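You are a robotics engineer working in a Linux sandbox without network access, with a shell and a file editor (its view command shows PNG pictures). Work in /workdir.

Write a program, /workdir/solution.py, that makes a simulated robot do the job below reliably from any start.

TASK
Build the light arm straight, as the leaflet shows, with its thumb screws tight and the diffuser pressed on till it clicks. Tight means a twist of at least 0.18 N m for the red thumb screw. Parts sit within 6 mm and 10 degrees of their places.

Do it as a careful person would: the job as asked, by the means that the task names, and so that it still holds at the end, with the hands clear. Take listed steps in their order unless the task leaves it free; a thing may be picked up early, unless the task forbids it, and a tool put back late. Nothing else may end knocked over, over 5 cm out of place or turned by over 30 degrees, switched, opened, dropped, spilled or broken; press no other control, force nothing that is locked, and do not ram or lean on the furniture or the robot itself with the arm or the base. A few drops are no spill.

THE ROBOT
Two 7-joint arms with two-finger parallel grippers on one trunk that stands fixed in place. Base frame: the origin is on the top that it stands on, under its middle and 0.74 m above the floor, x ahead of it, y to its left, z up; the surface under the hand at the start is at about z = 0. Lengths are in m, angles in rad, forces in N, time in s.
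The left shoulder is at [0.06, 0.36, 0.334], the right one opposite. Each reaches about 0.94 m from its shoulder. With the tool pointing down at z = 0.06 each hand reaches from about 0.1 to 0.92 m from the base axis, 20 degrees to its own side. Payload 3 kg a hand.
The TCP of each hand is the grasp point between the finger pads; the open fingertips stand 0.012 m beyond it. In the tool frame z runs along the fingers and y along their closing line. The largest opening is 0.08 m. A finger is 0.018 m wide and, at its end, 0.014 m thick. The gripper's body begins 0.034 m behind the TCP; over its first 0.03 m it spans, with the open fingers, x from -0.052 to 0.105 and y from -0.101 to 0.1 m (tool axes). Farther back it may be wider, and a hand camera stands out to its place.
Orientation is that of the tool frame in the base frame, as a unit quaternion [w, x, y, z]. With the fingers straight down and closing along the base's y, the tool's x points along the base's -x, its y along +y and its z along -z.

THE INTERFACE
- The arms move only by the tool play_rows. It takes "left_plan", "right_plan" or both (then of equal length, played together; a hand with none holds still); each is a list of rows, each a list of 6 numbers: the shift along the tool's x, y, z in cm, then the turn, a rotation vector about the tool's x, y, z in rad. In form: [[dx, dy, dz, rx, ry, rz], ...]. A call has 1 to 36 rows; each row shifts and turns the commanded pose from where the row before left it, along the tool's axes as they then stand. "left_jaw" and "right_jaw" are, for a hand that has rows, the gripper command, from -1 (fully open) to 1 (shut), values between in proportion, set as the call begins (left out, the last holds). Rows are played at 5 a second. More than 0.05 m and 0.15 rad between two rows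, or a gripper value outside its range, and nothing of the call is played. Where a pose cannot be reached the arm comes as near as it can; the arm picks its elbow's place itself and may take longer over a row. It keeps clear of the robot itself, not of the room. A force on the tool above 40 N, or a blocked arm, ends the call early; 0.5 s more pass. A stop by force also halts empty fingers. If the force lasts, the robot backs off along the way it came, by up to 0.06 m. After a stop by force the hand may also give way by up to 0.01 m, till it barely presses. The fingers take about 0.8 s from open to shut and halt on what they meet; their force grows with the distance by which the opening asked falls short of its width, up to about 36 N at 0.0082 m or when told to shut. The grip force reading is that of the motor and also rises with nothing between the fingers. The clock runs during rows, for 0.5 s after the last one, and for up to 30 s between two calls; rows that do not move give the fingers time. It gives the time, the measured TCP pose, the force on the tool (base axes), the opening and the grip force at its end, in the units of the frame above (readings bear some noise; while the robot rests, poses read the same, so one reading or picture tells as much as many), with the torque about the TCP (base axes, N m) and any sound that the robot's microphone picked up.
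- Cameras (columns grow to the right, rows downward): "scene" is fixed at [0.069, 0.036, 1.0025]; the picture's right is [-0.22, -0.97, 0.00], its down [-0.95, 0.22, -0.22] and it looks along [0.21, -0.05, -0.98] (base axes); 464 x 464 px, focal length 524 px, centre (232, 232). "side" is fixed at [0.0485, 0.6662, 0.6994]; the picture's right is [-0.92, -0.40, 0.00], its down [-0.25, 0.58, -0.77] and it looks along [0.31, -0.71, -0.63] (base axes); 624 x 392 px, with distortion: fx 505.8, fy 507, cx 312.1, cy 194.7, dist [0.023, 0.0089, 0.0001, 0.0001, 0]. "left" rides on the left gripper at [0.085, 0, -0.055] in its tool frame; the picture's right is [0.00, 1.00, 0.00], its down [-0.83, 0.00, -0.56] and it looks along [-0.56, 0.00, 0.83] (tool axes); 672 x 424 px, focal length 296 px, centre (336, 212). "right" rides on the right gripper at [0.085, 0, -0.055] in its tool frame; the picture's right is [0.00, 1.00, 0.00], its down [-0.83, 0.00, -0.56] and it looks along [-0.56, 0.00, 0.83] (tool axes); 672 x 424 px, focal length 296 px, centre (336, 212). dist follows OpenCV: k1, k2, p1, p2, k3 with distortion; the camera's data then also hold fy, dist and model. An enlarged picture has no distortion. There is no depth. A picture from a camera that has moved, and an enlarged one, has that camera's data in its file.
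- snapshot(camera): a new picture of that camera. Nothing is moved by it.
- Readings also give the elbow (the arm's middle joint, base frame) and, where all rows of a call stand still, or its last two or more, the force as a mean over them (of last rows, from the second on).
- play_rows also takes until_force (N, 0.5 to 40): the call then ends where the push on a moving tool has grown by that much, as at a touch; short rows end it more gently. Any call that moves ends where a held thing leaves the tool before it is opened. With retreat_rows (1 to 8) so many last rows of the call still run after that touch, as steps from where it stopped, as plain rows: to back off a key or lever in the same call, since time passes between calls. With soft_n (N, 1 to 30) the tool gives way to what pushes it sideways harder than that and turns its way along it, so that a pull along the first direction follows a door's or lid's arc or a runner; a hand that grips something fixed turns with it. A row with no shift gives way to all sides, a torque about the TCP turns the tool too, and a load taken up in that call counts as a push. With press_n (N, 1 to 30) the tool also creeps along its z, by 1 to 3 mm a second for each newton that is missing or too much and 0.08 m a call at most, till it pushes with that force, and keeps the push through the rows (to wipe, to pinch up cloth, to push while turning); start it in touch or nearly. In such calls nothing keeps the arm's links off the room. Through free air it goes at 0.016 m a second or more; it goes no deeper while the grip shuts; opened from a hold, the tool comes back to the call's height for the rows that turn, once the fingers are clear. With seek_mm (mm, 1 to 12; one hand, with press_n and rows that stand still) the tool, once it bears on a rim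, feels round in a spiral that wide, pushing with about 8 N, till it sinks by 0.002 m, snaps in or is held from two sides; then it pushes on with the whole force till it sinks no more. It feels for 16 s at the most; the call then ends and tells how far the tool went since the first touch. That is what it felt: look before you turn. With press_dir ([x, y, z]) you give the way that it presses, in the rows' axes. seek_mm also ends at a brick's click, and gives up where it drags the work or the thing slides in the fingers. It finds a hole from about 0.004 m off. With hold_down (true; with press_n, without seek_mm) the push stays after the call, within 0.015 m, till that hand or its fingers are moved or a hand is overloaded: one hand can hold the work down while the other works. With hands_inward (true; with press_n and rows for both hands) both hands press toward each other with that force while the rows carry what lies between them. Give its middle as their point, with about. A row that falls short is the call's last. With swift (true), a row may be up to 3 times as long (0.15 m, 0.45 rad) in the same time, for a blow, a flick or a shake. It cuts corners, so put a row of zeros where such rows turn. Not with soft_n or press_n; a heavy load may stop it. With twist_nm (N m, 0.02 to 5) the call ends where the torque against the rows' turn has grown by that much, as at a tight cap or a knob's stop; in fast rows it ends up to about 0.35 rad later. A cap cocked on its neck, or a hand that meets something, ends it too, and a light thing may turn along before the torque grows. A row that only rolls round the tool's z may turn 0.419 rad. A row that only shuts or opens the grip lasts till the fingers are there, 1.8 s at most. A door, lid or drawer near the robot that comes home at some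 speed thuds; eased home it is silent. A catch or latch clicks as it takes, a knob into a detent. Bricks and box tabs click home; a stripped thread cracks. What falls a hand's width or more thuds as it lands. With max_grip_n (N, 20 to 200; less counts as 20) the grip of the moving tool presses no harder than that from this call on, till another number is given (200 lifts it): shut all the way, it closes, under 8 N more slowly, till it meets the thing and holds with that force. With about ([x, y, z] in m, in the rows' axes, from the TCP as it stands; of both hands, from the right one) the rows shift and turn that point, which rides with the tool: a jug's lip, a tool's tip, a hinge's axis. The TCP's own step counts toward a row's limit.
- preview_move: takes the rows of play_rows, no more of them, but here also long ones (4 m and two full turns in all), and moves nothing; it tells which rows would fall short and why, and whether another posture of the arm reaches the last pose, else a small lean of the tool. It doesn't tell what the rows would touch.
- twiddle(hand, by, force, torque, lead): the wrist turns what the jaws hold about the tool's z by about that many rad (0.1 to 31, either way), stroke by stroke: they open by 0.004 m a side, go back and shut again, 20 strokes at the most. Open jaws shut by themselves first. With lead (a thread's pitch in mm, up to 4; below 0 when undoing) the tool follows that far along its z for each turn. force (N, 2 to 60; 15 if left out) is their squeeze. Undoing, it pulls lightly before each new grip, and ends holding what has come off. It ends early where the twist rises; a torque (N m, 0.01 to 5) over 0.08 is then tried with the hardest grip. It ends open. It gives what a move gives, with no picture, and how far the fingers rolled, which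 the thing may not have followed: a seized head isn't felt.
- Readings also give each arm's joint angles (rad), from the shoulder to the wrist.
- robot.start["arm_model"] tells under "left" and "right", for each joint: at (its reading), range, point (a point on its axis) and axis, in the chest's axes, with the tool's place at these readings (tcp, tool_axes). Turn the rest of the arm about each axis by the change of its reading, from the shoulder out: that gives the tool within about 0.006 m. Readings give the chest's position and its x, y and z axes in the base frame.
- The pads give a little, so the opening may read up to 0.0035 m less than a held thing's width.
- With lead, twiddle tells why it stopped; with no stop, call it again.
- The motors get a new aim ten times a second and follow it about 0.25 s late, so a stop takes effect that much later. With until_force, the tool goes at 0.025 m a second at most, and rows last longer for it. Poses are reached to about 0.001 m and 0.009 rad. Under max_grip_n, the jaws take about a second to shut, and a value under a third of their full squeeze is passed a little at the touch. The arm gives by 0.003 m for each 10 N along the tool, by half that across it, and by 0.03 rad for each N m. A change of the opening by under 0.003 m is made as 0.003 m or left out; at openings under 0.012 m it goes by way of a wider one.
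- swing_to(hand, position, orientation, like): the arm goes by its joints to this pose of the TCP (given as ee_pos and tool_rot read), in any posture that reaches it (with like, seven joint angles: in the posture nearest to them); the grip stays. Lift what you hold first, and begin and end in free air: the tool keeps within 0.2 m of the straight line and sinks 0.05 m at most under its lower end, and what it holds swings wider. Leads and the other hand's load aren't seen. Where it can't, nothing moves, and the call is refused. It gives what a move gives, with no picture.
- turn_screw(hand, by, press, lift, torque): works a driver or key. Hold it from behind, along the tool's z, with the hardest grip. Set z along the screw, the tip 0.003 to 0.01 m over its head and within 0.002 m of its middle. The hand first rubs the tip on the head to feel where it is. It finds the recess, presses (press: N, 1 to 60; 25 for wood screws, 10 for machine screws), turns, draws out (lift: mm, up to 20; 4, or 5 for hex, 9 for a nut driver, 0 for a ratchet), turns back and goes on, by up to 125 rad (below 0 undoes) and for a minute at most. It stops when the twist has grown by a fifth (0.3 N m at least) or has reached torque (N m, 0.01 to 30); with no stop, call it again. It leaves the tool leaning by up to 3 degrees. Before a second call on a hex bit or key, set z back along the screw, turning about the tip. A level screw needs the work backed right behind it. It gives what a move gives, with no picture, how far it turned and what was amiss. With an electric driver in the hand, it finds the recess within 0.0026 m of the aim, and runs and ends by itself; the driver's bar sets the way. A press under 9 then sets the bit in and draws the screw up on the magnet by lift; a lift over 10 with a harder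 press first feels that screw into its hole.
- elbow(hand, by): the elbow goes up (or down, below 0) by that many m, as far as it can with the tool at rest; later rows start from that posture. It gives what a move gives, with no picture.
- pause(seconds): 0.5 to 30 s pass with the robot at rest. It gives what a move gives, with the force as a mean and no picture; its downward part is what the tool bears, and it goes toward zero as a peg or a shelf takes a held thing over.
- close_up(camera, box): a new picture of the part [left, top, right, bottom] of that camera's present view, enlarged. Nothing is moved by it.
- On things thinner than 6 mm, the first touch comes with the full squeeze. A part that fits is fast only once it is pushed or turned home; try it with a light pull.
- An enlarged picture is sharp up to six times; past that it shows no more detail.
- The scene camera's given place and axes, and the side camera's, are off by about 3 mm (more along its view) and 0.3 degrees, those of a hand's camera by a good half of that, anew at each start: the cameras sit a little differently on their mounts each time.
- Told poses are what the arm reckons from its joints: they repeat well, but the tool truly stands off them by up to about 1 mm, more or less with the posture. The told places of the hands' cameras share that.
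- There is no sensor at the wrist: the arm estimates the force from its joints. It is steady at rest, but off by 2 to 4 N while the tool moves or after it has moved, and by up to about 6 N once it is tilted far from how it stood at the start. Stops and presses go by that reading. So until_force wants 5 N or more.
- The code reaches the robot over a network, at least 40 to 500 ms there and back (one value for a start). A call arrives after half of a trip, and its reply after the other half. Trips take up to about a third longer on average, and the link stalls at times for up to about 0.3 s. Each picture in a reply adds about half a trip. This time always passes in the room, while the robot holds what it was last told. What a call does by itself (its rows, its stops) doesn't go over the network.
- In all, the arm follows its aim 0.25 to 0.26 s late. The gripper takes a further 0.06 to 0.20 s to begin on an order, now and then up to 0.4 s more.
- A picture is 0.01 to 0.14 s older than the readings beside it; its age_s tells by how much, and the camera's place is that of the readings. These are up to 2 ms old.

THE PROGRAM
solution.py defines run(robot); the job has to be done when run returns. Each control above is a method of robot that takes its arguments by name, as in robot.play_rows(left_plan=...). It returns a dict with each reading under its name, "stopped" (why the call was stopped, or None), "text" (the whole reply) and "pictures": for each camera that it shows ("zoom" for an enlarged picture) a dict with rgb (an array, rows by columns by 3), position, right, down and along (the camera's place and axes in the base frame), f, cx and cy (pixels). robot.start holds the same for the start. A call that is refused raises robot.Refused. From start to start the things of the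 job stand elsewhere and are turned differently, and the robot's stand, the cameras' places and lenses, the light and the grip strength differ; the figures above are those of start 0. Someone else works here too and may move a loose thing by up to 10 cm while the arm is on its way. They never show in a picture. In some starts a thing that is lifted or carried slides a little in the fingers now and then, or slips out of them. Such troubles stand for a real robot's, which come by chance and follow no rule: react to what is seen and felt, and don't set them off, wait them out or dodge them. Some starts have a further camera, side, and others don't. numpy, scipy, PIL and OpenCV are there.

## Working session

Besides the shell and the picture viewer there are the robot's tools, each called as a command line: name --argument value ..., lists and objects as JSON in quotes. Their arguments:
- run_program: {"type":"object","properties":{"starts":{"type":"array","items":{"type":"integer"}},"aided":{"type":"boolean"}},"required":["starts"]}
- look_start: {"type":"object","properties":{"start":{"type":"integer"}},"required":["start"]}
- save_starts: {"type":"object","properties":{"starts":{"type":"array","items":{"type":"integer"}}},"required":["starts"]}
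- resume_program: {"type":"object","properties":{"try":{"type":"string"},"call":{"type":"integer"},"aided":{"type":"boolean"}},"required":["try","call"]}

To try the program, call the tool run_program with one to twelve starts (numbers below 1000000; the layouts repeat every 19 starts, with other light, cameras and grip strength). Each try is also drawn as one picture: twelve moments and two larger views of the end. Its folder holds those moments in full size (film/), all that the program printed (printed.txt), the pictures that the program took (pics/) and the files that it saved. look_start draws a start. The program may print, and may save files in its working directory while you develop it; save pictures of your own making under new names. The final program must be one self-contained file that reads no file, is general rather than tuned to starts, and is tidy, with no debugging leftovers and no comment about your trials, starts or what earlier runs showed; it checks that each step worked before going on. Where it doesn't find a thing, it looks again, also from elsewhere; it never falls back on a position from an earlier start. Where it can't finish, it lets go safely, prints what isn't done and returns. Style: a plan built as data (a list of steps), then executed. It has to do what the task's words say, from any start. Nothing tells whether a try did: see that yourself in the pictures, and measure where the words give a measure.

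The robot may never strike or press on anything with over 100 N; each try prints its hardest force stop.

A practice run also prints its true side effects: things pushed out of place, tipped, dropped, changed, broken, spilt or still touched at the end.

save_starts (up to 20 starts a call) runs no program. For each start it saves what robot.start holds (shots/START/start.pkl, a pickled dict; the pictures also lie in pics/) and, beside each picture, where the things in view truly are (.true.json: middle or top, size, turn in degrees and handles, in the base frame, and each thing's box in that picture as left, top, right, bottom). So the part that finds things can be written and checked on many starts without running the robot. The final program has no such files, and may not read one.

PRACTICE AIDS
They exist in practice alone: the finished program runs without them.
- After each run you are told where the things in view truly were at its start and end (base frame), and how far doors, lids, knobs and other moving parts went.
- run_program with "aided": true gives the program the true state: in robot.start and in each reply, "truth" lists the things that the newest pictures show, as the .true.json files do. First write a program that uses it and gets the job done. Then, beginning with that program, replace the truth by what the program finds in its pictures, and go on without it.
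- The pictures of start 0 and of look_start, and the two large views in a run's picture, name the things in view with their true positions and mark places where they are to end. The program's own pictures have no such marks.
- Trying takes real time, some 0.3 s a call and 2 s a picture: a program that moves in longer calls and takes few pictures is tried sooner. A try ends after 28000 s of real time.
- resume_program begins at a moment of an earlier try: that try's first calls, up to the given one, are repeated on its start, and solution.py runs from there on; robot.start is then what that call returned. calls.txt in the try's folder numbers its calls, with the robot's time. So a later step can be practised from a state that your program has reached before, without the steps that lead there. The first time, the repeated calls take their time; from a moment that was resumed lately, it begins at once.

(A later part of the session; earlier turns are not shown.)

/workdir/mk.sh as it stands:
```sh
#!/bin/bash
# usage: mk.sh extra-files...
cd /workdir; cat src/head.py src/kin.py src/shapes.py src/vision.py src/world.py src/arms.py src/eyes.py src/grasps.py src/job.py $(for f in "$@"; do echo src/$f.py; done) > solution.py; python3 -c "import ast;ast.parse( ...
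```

View /workdir/tmp/m74.png

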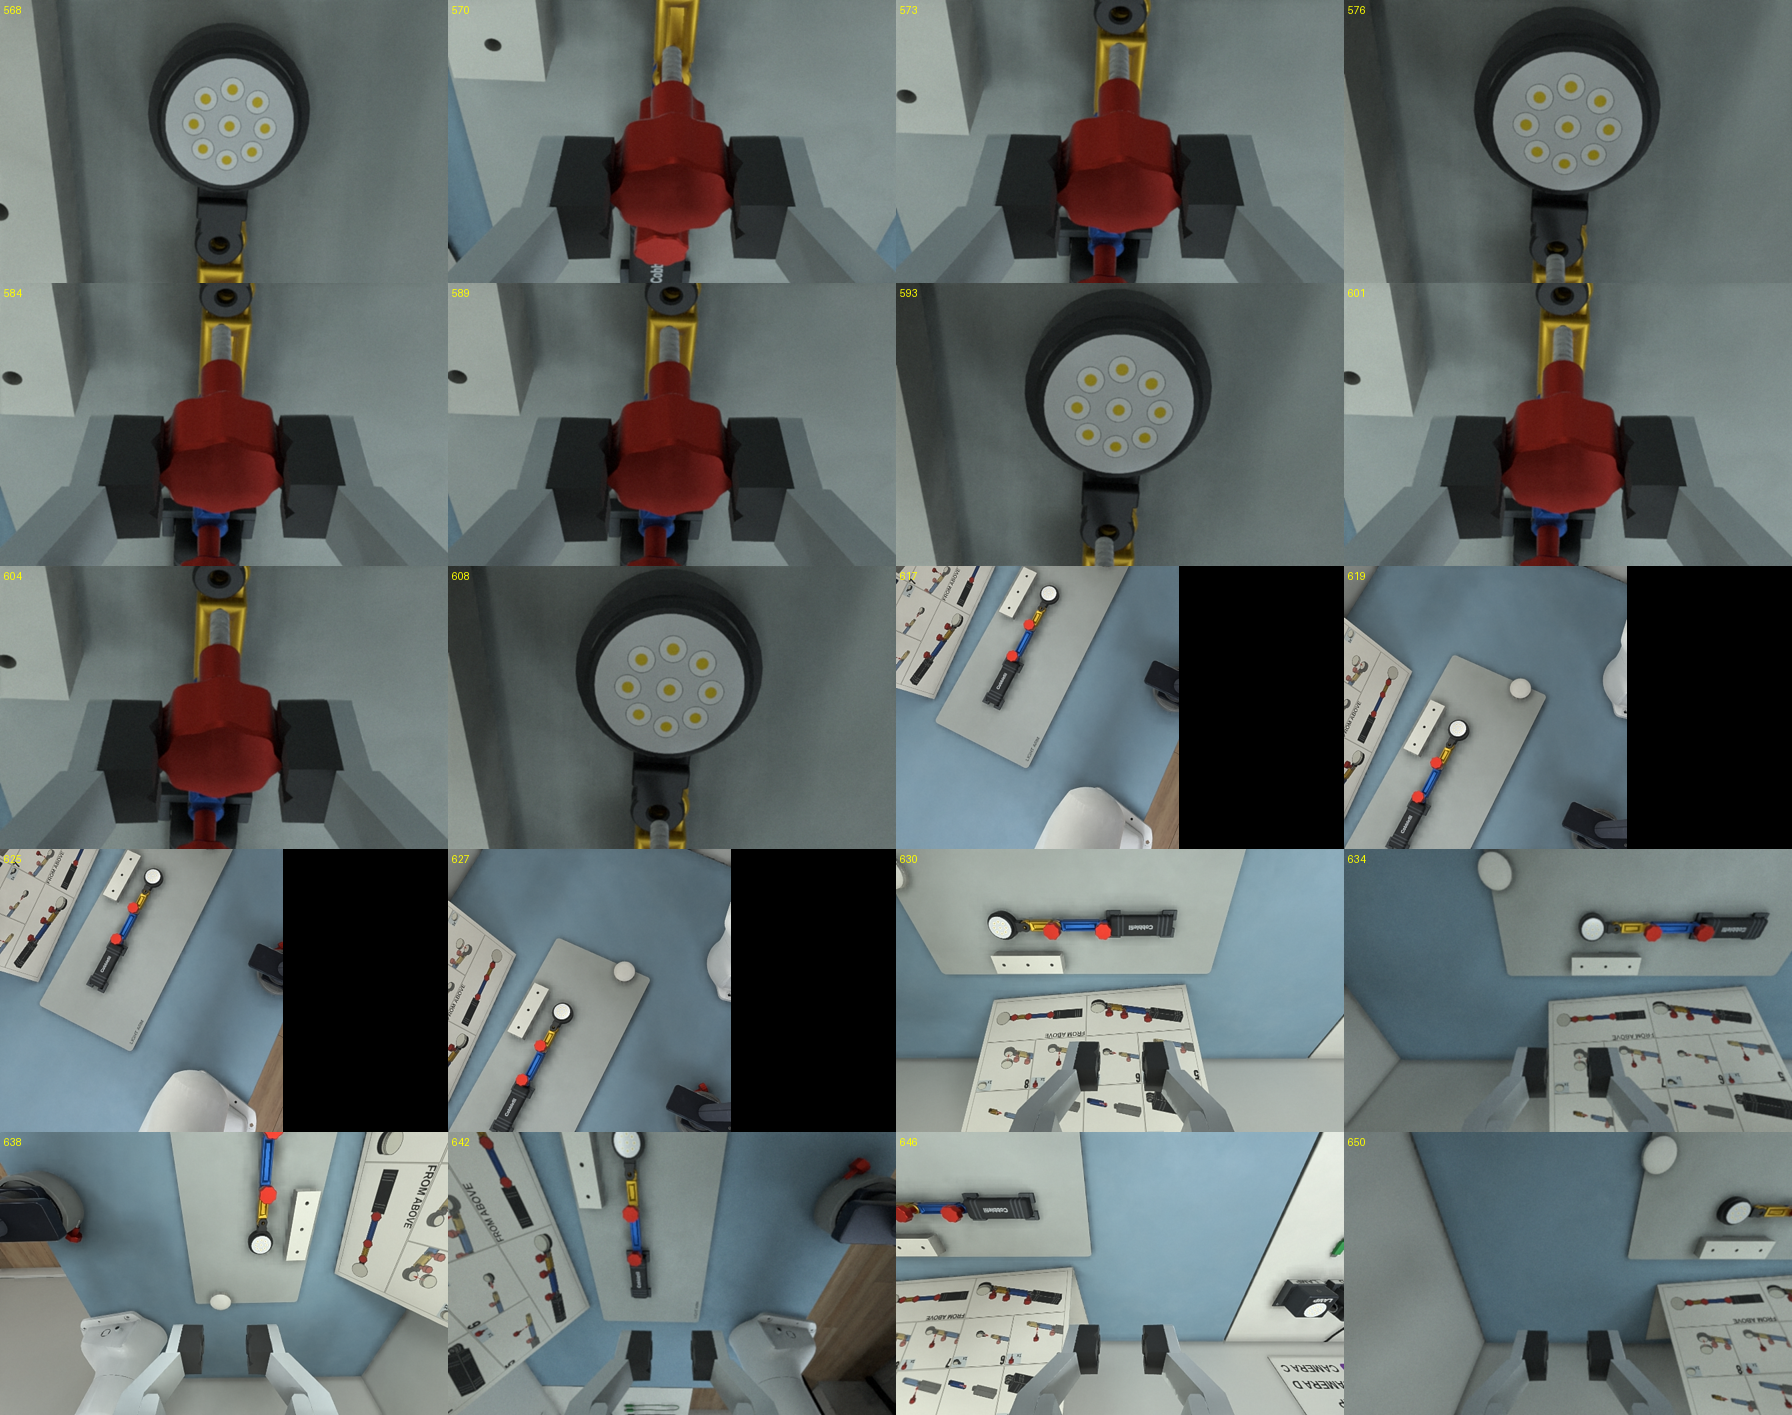

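```bash
cd /workdir && cp solution.py tmp/solution_027.py && rm -rf tmp/src_027 && cp -r src tmp/src_027 && sed -n 60,258p src/shapes.py && grep -h "misfit" runs/023_start*/log.txt | awk '{print $2}' | sort -n | awk '{a[NR]=$1} END {print NR, a[int(NR*0.5)], a[int(NR*0.9)], a[NR]}'
```

```text
def block(xs, ys, zs, radius=0.0):
    """A box with rounded edges."""
    ways = unit([[0, 0, 1], [0, 1, 0], [1, 0, 0], [0, 1, 1], [1, 0, 1], [1, 1, 0], [1, 1, 1]])
    corners = [np.array([sorted(xs)[i], sorted(ys)[j], sorted(zs)[k]])
               + (2 * np.array([i, j, k]) - 1) * radius * (way - 1)
               for i in (0, 1) for j in (0, 1) for k in (0, 1) for way in ways]
    return Solid(np.unique(corners, axis=0) * MM)


def prongs(x, toward, levels):
    """Round hinge prongs at x, whose necks run 9.5 mm toward the part's body."""
    return [piece for z0, z1 in levels for piece in (
        disc(8, z0, z1, 0.8, x), block((x + 3 * toward, x + 9.5 * toward), (-6.6, 6.6), (z0, z1), 0.4))]


def knob_quarter(way):
    """Two opposite lobes of a thumb screw's knob."""
    return Solid([np.array([s * r * np.cos(a), s * r * np.sin(a), z]) * MM
                  for s in (1, -1) for a in way + np.linspace(-1, 1, 7) * np.pi / 8
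                  for bevel, z in ((0.45, 0), (0, -0.45), (0, -10.9), (0.45, -11.35))
                  for r in [12.3 + 0.65 * np.cos(8 * a) - bevel]])


PLUG_LEVELS = ((7.4, 10.3), (14.1, 17.5))
FORK_LEVELS = ((0, 7.0), (10.7, 13.9))


class Kind:
    """A sort of thing: its pieces by colour, the axes that can point up when it lies, and its hinge holes."""

    def __init__(self, name, layers, ups=(UP,), plug=None, fork=None):
        self.name, self.layers, self.ups, self.plug, self.fork = name, layers, unit(ups), plug, fork
        self.solids = [piece for pieces in layers.values() for piece in pieces]
        self.corners = np.vstack([piece.corners for piece in self.solids])
        self.middle = (self.corners.min(0) + self.corners.max(0)) / 2
        self.radius = np.linalg.norm(self.corners - self.middle, axis=1).max()

    @cached_property
    def points(self):
        return skin(self.solids, 2.5 * MM)

    @cached_property
    def extremes(self):
        return self.corners[np.unique((self.corners @ COMPASS.T).argmax(0))]

    def lying(self, up, yaw, place):
        """Its pose with that axis up and its middle over a place on the ground."""
        T = turn(z=yaw) @ inv(frame([0, 0, 0], up, [0, 1, 0] if abs(up[0]) > 0.5 else [1, 0, 0]))
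        middle = apply(T, self.middle)
        return moved(T, place - np.array([middle[0], middle[1], (self.corners @ up).min()]))


@dataclass(eq=False)
class Thing:
    kind: Kind
    T: np.ndarray
    inspected: bool = False

    @property
    def middle(self):
        return apply(self.T, self.kind.middle)

    @property
    def points(self):
        return apply(self.T, self.kind.points)

    @property
    def solids(self):
        return [(piece, self.T) for piece in self.kind.solids]

    def distance(self, P):
        P = apply(inv(self.T), P)
        return np.min([piece.distance(P) for piece in self.kind.solids], axis=0)

    def hole(self, x):
        """The pose of the upper mouth of the joint at its plug or fork."""
        return self.T @ pose([x, 0, JOINT_HEIGHT])


def arm_kind(name, colour, half):
    pieces = [block((9 - half, half - 9), (-7.7, 7.7), (0, 17.5), 1.0)]
    pieces += prongs(-half, 1, PLUG_LEVELS) + prongs(half, -1, FORK_LEVELS)
    return Kind(name, {colour: pieces}, (UP, (0, 1, 0), (0, -1, 0), -UP), -half * MM, half * MM)


# Arms: origin under the middle, x toward the fork with the nut. Lamp: under its middle, x away from its prongs.
# Grip: under its hinge hole, x along the finished light arm. Screw: on top of its knob, z up when it stands.
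BLUE = arm_kind("long blue arm", "blue", 40)
GOLD = arm_kind("short gold arm", "gold", 26)
LAMP = Kind("video lamp", {
    "dark": [lathe([(21.8, 0), (23, 1.2), (23, 14)]), lathe([(20, 14), (20, 18.8), (18.8, 20)]),
             block((-28, -20), (-7.7, 7.7), (0, 14), 0.5), block((-31, -25.5), (-7.7, 7.7), (0, 17.5), 1.0)]
    + prongs(-40, 1, PLUG_LEVELS),
    "white": [lathe([(17.5, 19.9), (17.5, 20.1)])]}, (UP, -UP), plug=-40 * MM)
SCREW = Kind("red thumb screw", {
    "red": [knob_quarter(k * np.pi / 4) for k in range(4)] + [lathe([(4.3, -11.3), (5, -25), (5, -28)], sides=24)],
    None: [lathe([(2.5, -28), (2.5, -43), (1.3, -45)], sides=12)]}, ((1, 0, 0), (0.95, 0, 0.31), -UP, UP))
DIFFUSER = Kind("white diffuser", {
    "pale": [lathe([(23.9, 0), (23.9, 10.8)], sides=48)],
    "white": [lathe([(23.9, 10.8), (22.5, 12.7), (18.3, 14.5), (12, 15.7), (0.1, 16.4)], sides=48)]}, (UP, -UP))
CRADLE = [piece for s in (1, -1) for piece in (
    block((-27, -8), (16.5 * s, 22.7 * s), (0, 7), 0.6), block((-8.5, -3.1), (6.7 * s, 22.7 * s), (0, 7), 0.6),
    block((-114, -96.6), (16.5 * s, 22.7 * s), (0, 7), 0.6), block((-120.5, -113.5), (6.7 * s, 22.7 * s), (0, 7), 0.6))]
GRIP = Kind("hand grip", {"dark": [block((-113, -9), (-16, 16), (0, 21.4), 4.0)] + prongs(0, -1, FORK_LEVELS) + CRADLE},
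            fork=0.0)
HOLDER = Kind("screw holder", {"white": [block((81.5, 205.5), (50, 86), (0, 22))]})
BOARD = Kind("board", {"grey": [block((-206.5, 333.5), (-140, 100), (-8, 0))]})
BOARD_TOP = 8 * MM
# The leaflet: origin at the middle of its lower edge, x away from the robot.
LEAFLET = Kind("leaflet", {"grey": [Solid([[x * MM, y * MM, z * MM] for y in (-210, 210)
                                           for x, z in ((0, 2), (3, 0), (139, 265), (142, 263))])]})
KNOB, SCREW_LENGTH, JOINT_HEIGHT = 12 * MM, 45 * MM, 17.5 * MM

HAND_BODY = [Solid([[x * MM, y * s * MM, z * MM] for s in (1, -1) for x, y, z in (
                (-15, 100, -34), (15, 100, -34), (-20, 103, -42), (20, 103, -42), (-22, 102, -108), (22, 102, -108))]),
             block((-52, -20), (-20, 20), (-86, -45)), lathe([(46, -94), (46, -160)], sides=12),
             Solid(block((-14, 14), (-15, 15), (-28, 1)).corners @ rot([0, -0.597, 0]).T + [0.085, 0, -0.055]),
             block((20, 85), (-7, 7), (-104, -66))]


def finger(s):
    """Pad and shank of one finger, with the pad's face at y = 0."""
    pad = [(x * t, y, z) for t in (1, -1) for y in (0, 14.2) for x, z in ((8.8, -6.6), (8.8, 8.5), (6, 12))]
    shank = [(x * t, y, z) for t in (1, -1) for x, y, z in (
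        (8.8, 7, -6), (8.8, 16, -6), (10.5, 26, -22), (10.5, 26, -34), (10.5, 10, -34), (10.5, 10, -22))]
    return [Solid(np.array(corners) * [MM, s * MM, MM]) for corners in (pad, shank)]


FINGERS = {s: finger(s) for s in (1, -1)}
FINGER_POINTS = {s: skin(FINGERS[s], 3 * MM) for s in (1, -1)}
BODY_POINTS = skin(HAND_BODY, 8 * MM)


def pads(opening):
    """The hand's two dark pads, behind what hides them and their uneven inner faces."""
    covers, dark = [], []
    for s in (1, -1):
        y = opening / MM / 2
        covers += [block((-11, 11), (s * (y - 2), s * (y + 2)), (-8, 13)),
                   block((-10, 10), (s * (y + 7.5), s * (y + 16)), (-14, -6))]
        dark.append(Solid([[x * MM, s * (y + side) * MM, z * MM] for side in (0, 9.5)
                           for x, z in ((8.8, -5.45), (8.8, 9.67), (6, 11.7), (-8.8, 9.5), (-8.8, -5.45))]))
    return Kind("pads", {None: covers, "dark": dark})


def hand_solids(T, opening):
    """The hand as (piece, pose) pairs, fingers first."""
    return ([(piece, T @ pose([0, s * opening / 2, 0])) for s in (1, -1) for piece in FINGERS[s]]
            + [(piece, T) for piece in HAND_BODY])


def hand_points(T, opening):
    return apply(T, np.vstack([FINGER_POINTS[s] + [0, s * opening / 2, 0] for s in (1, -1)] + [BODY_POINTS]))


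def hand_distance(T, opening, P):
    """How near the hand at T comes to these points (0.03 m at most)."""
    P = apply(inv(T), P)
    P = P[(np.abs(P - [0.025, 0, -0.07]) < [0.11, 0.135, 0.115]).all(1)]
    if not len(P):
        return 0.03
    return min(0.03, *(piece.distance(P - at[:3, 3]).min() for piece, at in hand_solids(np.eye(4), opening)))


# Balls that cover the arm: link (8 is the tool), radius, first and last centre, number.
BALL_ROWS = (
    (0, 78, (-75, 0, 50), (0, 0, 60), 2), (0, 62, (0, 0, 130), (0, 0, 130), 1),
    (1, 60, (0, 0, -150), (0, -45, -70), 2), (1, 58, (0, -72, 0), (0, 0, 0), 2),
    (2, 58, (0, 0, 72), (0, 0, 72), 1), (2, 60, (0, -70, 45), (0, -190, 0), 3),
    (3, 60, (0, 0, -80), (82, 55, 0), 3), (4, 58, (0, 0, 55), (-82, 85, 0), 3),
    (5, 60, (0, 0, -225), (0, 35, -180), 2), (5, 42, (0, 70, -135), (0, 85, -50), 3),
    (5, 52, (0, 76, 0), (0, 76, 0), 1), (6, 54, (0, 0, 5), (44, 0, 0), 2),
    (6, 50, (88, 45, 0), (88, -25, 0), 3), (7, 50, (0, 0, 80), (0, 0, 80), 1),
    (7, 30, (42, 42, 83), (58, 58, 85), 2),
    (8, 30, (0, -80, -58), (0, 80, -58), 5), (8, 30, (0, -80, -88), (0, 80, -88), 5),
    (8, 28, (-35, 0, -65), (-35, 0, -65), 1), (8, 24, (92, 0, -66), (55, 0, -85), 2),
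    (8, 22, (0, -45, -22), (0, 45, -22), 4), (8, 16, (0, -42, 0), (0, 42, 0), 5))
BALL_LINK = np.array([row[0] for row in BALL_ROWS for _ in range(row[4])])
BALL_RADIUS = np.array([row[1] for row in BALL_ROWS for _ in range(row[4])]) * MM
BALL_CENTRE = np.vstack([np.linspace(*row[2:]) for row in BALL_ROWS]) * MM


def balls(frames):
    own = frames[:, BALL_LINK]
    return np.einsum("nbij,bj->nbi", own[..., :3, :3], BALL_CENTRE) + own[..., :3, 3]


def box_distance(P, low, high):
    out = np.maximum(np.asarray(low) - P, P - high)
    return np.linalg.norm(np.maximum(out, 0), axis=-1) + np.minimum(out.max(-1), 0)


BALLS = {radius: Solid(radius * 1.1 * COMPASS) for radius in BALL_RADIUS}


def link_solids(hand, q):
    """The arm without its hand as (piece, pose) pairs."""
    return [(BALLS[radius], pose(centre)) for link, radius, centre
115 0.49 1.58 3.37
```

```bash
cd /workdir && cat lg.sh && cat sv.py && cat dev.py && sed -n 1,200p src/vision.py
```

```text
#!/bin/bash
# usage: lg.sh run [from] [to]
grep -v "^ *[0-9.]* pause" runs/$1/log.txt | cut -c1-${W:-210} | sed -n "${2:-1},${3:-10000}p"
import sys; exec(open('/workdir/dev.py').read())
run=sys.argv[1]; ims=[]
for n in map(int,sys.argv[2:]):
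    r=Rec(run,n); fp=f'/workdir/runs/{run}/f{n:03d}.pkl'
    if os.path.exists(fp):
        f=pickle.load(open(fp,'rb')); K=KINDS[f['kind']]
        own=min([t for t in r.world.things() if t.kind.name==K.name],key=lambda t:gap(t.T,f['T'])[0],default=None)
        K=own.kind if own else K
        ims.append(show(r.view,[(K,f['T'])],r.world.solids([own])+r.arms.solids(r.name),text='%d %s %.2f'%(n,r.name,f['share'])))
    else: ims.append(show(r.view,[],text='%d %s'%(n,r.name)))
tile(ims,int(os.environ.get('C',2)),'sv',float(os.environ.get('S',1)))
import pickle,json,glob,os,sys,time
for f in ('head','kin','shapes','vision','world','arms','eyes','grasps','job'):
    if os.path.exists(f'/workdir/src/{f}.py'): exec(compile(open(f'/workdir/src/{f}.py').read(),f'/workdir/src/{f}.py','exec'))
np.set_printoptions(precision=4,suppress=True,linewidth=170)
def load(path):
    if path.endswith('.pkl'): return pickle.load(open(path,'rb'))
    p=json.load(open(path[:-4]+'.json')); p={k:(np.array(v) if isinstance(v,list) else v) for k,v in p.items()}
    p['rgb']=cv2.imread(path)[...,::-1].copy(); return p
def proj(pic,P):
    d=np.asarray(P,float)-pic['position']; z=d@pic['along']
    return np.stack([pic['cx']+pic['f']*(d@pic['right'])/z, pic['cy']+pic['f']*(d@pic['down'])/z],-1),z
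def tile(ims,cols,name,scale=1):
    if scale!=1: ims=[cv2.resize(i,None,fx=scale,fy=scale,interpolation=cv2.INTER_AREA) for i in ims]
    h=max(i.shape[0] for i in ims); w=max(i.shape[1] for i in ims)
    W=np.zeros((h*((len(ims)+cols-1)//cols),w*cols,3),np.uint8)
    for k,im in enumerate(ims): W[k//cols*h:k//cols*h+im.shape[0],k%cols*w:k%cols*w+im.shape[1]]=im
    cv2.imwrite(f'/workdir/tmp/{name}.png',W[...,::-1])
def wire(im,pic,solids,col=(0,255,0)):
    for s,T in solids:
        uv,z=proj(pic,apply(T,s.corners))
        if z.min()<0.005: continue
        cv2.polylines(im,[np.round((cv2.convexHull(uv.astype(np.float32))-0.5)*16).astype(np.int32)],True,col,1,cv2.LINE_AA,4)
    return im
def mkview(pic,grey=(140,145,140)): return View(pic,camera_pose(pic),grey)
def show(view,items,hiders=(),k=1,text=None):
    im=np.clip(view.rgb*145,0,255).astype(np.uint8)
    if k!=1: im=cv2.resize(im,None,fx=k,fy=k,interpolation=cv2.INTER_CUBIC)
    for kind,T in items:
        hd=in_the_way(view,kind,T,hiders); e=outline_errors(view,exposed(view,kind,T,hd),T,hd,3)
        if not e: continue
        P,n,off,st=e; uv=(view.project(P)+0.5)*k-0.5
        for p,o,s in zip(uv,off,st):
            c=(255,0,255) if s<0.15 else (0,255,0) if abs(o)<1.3 else (255,255,0)
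            cv2.circle(im,tuple(np.round(p*16).astype(int)),14,c,-1,cv2.LINE_AA,4)
    if text: cv2.putText(im,text,(3,16),0,0.55,(255,255,0),1,cv2.LINE_AA)
    return im
def desc(T):
    return '%s yaw %.2f up %s'%(np.round(T[:3,3]*1000,2),np.degrees(yaw_of(T)),np.round(np.degrees(np.arcsin(np.clip(T[2,:2],-1,1))),2))
KINDS={k.name:k for k in (BLUE,GOLD,LAMP,SCREW,DIFFUSER,GRIP)}
class Rec:
    def __init__(s,run,n):
        d=pickle.load(open(f'/workdir/runs/{run}/v{n:03d}.pkl','rb')); s.d=d
        pic=dict(d['picture']); pic['rgb']=cv2.imdecode(pic['rgb'],1); s.pic=pic
        s.view=View(pic,d['camera'],d['grey']); s.name=d['name']
        w=s.world=World()
        if d['board'] is not None: w.set_board(d['board'])
        if d['leaflet'] is not None: w.leaflet=Thing(LEAFLET,d['leaflet'])
        w.built=[Thing(KINDS[k],T) for k,T in d['built']]; w.loose=[Thing(KINDS[k],T) for k,T in d['loose']]
        for t,k in zip(w.built,d.get('knobs',())):
            if k: t.kind=Kind(t.kind.name,{'red':[Solid(c) for c in k],**t.kind.layers},plug=t.kind.plug,fork=t.kind.fork)
        class R: start=d['reading']
        s.arms=Arms(R,w); s.tool=s.arms.tool(s.name) if s.name!='scene' else None


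# ---------------------------------------------------------------- seeing
def likeness(colour, rgb):
    """How much these white-balanced pixels look like the colour: above 0 where they do."""
    r, g, b = np.moveaxis(np.log(rgb + 0.07), -1, 0)
    if colour == "red":
        return np.minimum(r - g, r - b) - 0.5
    if colour == "gold":
        return np.minimum(g - b - 0.45, r - g + 0.1)
    if colour == "blue":
        return b - r - 0.65
    if colour == "grey":
        return 2 * (r - b + 0.13)
    return (r + g + b) / (3 if colour == "white" else -3)


def camera_pose(picture):
    return frame(picture["position"], picture["along"], picture["right"])


class View:
    """A picture, with the pose of its camera and the colour that grey has in it."""

    def __init__(self, picture, camera, grey):
        self.picture, self.grey, self.shape = picture, grey, picture["rgb"].shape[:2]
        self.camera, self.eye = camera, camera[:3, 3]
        self.f, self.centre = picture["f"], np.array([picture["cx"], picture["cy"]]) - 0.5

    @cached_property
    def rgb(self):
        return cv2.GaussianBlur(self.picture["rgb"].astype(np.float32), (0, 0), 0.6) / np.float32(self.grey)

    def local(self, P):
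        return (P - self.eye) @ self.camera[:3, :3]

    def project(self, P):
        d = self.local(P)
        return self.centre + self.f * d[..., :2] / np.maximum(d[..., 2:], 0.004)

    def pixel(self, P):
        """The size of a pixel at P."""
        return self.local(P)[..., 2] / self.f

    def shows(self, uv, border=0):
        return ((uv >= border) & (uv <= np.array(self.shape[::-1]) - 1 - border)).all(-1)

    def on_level(self, uv, z):
        """The points at height z that these pixels show."""
        d = (np.asarray(uv, float) - self.centre) / self.f
        ray = np.concatenate([d, np.ones_like(d[..., :1])], -1) @ self.camera[:3, :3].T
        return self.eye + ray * ((z - self.eye[2]) / np.minimum(ray[..., 2:], -1e-3))

    def sample(self, image, uv):
        return cv2.remap(image, uv.astype(np.float32), None, cv2.INTER_LINEAR, borderMode=cv2.BORDER_REPLICATE)

    def in_front(self, P):
        """What is left of a convex piece with these corners when it is cut off just before the lens."""
        depth = self.local(P)[:, 2] - 0.015
        a, b = depth > 0, depth <= 0
        cuts = P[a, None] + (depth[a, None] / (depth[a, None] - depth[b]))[..., None] * (P[b] - P[a, None])
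        return np.vstack([P[a], cuts.reshape(-1, 3)])

    def mask(self, solids, grow=0):
        mask = np.zeros(self.shape, np.uint8)
        for piece, T in solids:
            if len(P := self.in_front(apply(T, piece.corners))):
                fill(mask, self.project(P))
        return cv2.dilate(mask, np.ones((2 * grow + 1,) * 2, np.uint8)).astype(bool)


def fill(mask, uv, value=1):
    corners = cv2.convexHull(np.clip(uv, -2e5, 2e5).astype(np.float32))
    cv2.fillConvexPoly(mask, np.round(corners * 16).astype(np.int32), value, shift=4)


def outline(view, pieces, T, spacing):
    """Points along the outline that these pieces have in the view, and its outward normals there."""
    mask, points, normals = np.zeros(view.shape, np.uint8), [], []
    for piece in pieces:
        P = apply(T, piece.corners)
        uv = view.project(P)
        fill(mask, uv)
        ring = cv2.convexHull(uv.astype(np.float32), returnPoints=False)[:, 0]
        after = np.roll(ring, -1)
        edge = uv[after] - uv[ring]
        length = np.linalg.norm(edge, axis=1) + 1e-9
        run = np.cumsum(length)
        steps = np.arange(spacing / 2, run[-1], spacing)
        i = np.searchsorted(run, steps)
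        points.append(P[after[i]] + (P[ring[i]] - P[after[i]]) * ((run[i] - steps) / length[i])[:, None])
        normals.append(edge[i, ::-1] * [1, -1] / length[i, None])
    P, normal = np.vstack(points), np.vstack(normals)
    outside = view.project(P) + 1.8 * normal
    keep = view.shows(outside, 5)
    u, v = np.round(outside[keep]).astype(int).T
    keep[keep] = mask[v, u] == 0
    return P[keep], normal[keep]


def hidden(view, P, solids, margin):
    """Which of the points lie behind, or within a margin of being behind, one of the (piece, pose) pairs."""
    result = np.zeros(len(P), bool)
    for piece, T in solids:
        back = inv(T)
        result |= piece.hides(apply(back, view.eye), apply(back, P), margin)
    return result


def edge_offsets(view, colour, uv, normal, reach):
    """How far out along each normal the colour ends, in pixels, and how clear that edge is."""
    s = np.arange(-reach - 4, reach + 5)
    line = uv[:, None] + s[:, None] * normal[:, None]
    beside = normal[:, None, ::-1] * [1.2, -1.2]
    rgb = sum(view.sample(view.rgb, line + k * beside) for k in (-1, 0, 1)) / 3
    like = likeness(colour, rgb)
    if colour in ("white", "pale"):
        step = np.log(rgb[:, 2:-6] + 0.07) - np.log(rgb[:, 6:-2] + 0.07)
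        strength = np.minimum(np.maximum(step.max(-1), -0.6 * step.min(-1)), 0.25) / 0.25
    elif colour == "dark":
        strength = np.minimum(like[:, 2:-6] - like[:, 6:-2], 0.7) / 0.7 * (like[:, 2:-6] > 0.2)
    elif colour == "grey":
        like = np.clip(like, -0.3, 0.3)
        strength = (like[:, 2:-6] - like[:, 6:-2]) / 0.6
    else:
        behind = np.maximum(np.median(like[:, -4:], axis=1), likeness(colour, np.ones(3)))
        like = np.clip(like - behind[:, None], 0.05, 0.4)
        strength = (like[:, 2:-6] - like[:, 6:-2]) / 0.35
    best = np.argmax(strength * (1 - 0.5 * (s[4:-4] / (reach + 1)) ** 2), axis=1)
    rows, near = np.arange(len(uv))[:, None], best[:, None] + np.arange(1, 6)
    change = ((rgb[:, 2:] - rgb[:, :-2]) ** 2).sum(-1)[rows, near] ** 2 + 1e-12
    return (change * s[near + 1]).sum(1) / change.sum(1), strength[rows[:, 0], best]


def outline_errors(view, kind, T, hiders, reach):
    """The visible outline of a thing at T, and how far from it the picture has its edges."""
    pixel = view.pixel(apply(T, kind.middle))
    spacing = max(2.0, kind.radius / pixel / 40)
    found = []
    for colour, pieces in kind.layers.items():
        if colour is not None:
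            P, normal = outline(view, pieces, T, spacing)
            rest = [(piece, T) for other in kind.layers if other != colour for piece in kind.layers[other]]
            seen = ~(hidden(view, P, hiders, 0.7 * MM + pixel) | hidden(view, P, rest, -0.2 * MM))
            P, normal = P[seen], normal[seen]
            if len(P):
                found.append((P, normal, *edge_offsets(view, colour, view.project(P), normal, reach)))
    return [np.concatenate(column) for column in zip(*found)]


def in_the_way(view, kind, T, solids):
    """Those of the (piece, pose) pairs that could hide some of a thing near T."""
    middle = apply(T, kind.middle)
    return [(piece, at) for piece, at in solids if piece.hides(
        apply(inv(at), view.eye), apply(inv(at), middle[None]), kind.radius + 8 * MM)[0]]


def exposed(view, kind, T, hiders):
    """A kind without those of its pieces that are all but hidden, such as a prong within a joint."""
    layers = {colour: [piece for piece in pieces if hidden(view, apply(T, piece.points), hiders, MM).mean() < 0.85]
              for colour, pieces in kind.layers.items()}
    part = copy(kind)
    part.layers = {colour: pieces for colour, pieces in layers.items() if pieces}
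    return part


def fit(view, kind, guess, hiders, reach, shift, tilt, axes=np.eye(3)):
    """The pose near the guess whose outline lies on the picture's edges, and the share of it that does.

    Shift and tilt tell how far from the guess it is expected along and about the axes.
    """
    hiders = in_the_way(view, kind, guess, hiders)
    T, blur, pixel = guess, 0.0, view.pixel(apply(guess, kind.middle))
    if pixel <= 0:
        return guess, 0.0
    shown, basis = exposed(view, kind, guess, hiders), block_diag(axes, axes, 1)
    trust = basis / np.array([*shift, *tilt, 0.4 * pixel]) ** 2 @ basis.T
    for share in (1, 1, 0.7, 0.5, 0.35, 0.25, 0.15, 0.1, 0, 0):
        pixels = max(3, int(share * reach / pixel))
        errors = outline_errors(view, shown, T, hiders, pixels)
        if not errors or len(errors[0]) < 20:
            return guess, 0.0
        P, normal, offset, strength = errors
        d, middle = view.local(P), apply(T, kind.middle)
        way = np.column_stack([normal, -(normal * d[:, :2]).sum(1) / d[:, 2]]) @ view.camera[:3, :3].T
        J = np.column_stack([way, np.cross(P - middle, way), np.ones(len(P))])
        error = offset * view.pixel(P) - blur
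        off = np.array([*(middle - apply(guess, kind.middle)), *rotvec(T[:3, :3] @ guess[:3, :3].T), blur])
        step, scale = np.zeros(7), pixels * pixel / 3
        for _ in range(3):
            weight = np.clip(strength, 0, 0.6) / (1 + ((error - J @ step) / scale) ** 2) ** 2
            weight *= 60 / len(P) / (0.5 * scale + 0.03 * MM) ** 2
            step = np.linalg.solve(J.T @ (weight[:, None] * J) + trust, J.T @ (weight * error) - trust @ off)
        T = pose(middle + step[:3], rot(step[3:6])) @ pose(-middle) @ T
        blur += step[6]
    agreement = (strength > 0.15) * np.exp(-((error - J @ step) / (0.15 * MM + 0.8 * pixel)) ** 2)
    lamp_prongs = (kind is LAMP) & (apply(inv(T), P)[:, 0] < -25 * MM)
    return T, np.average(agreement, weights=1 + 2 * lamp_prongs)
```

```bash
cd /workdir && ./mk.sh debug
```

```text
2205 solution.py
```

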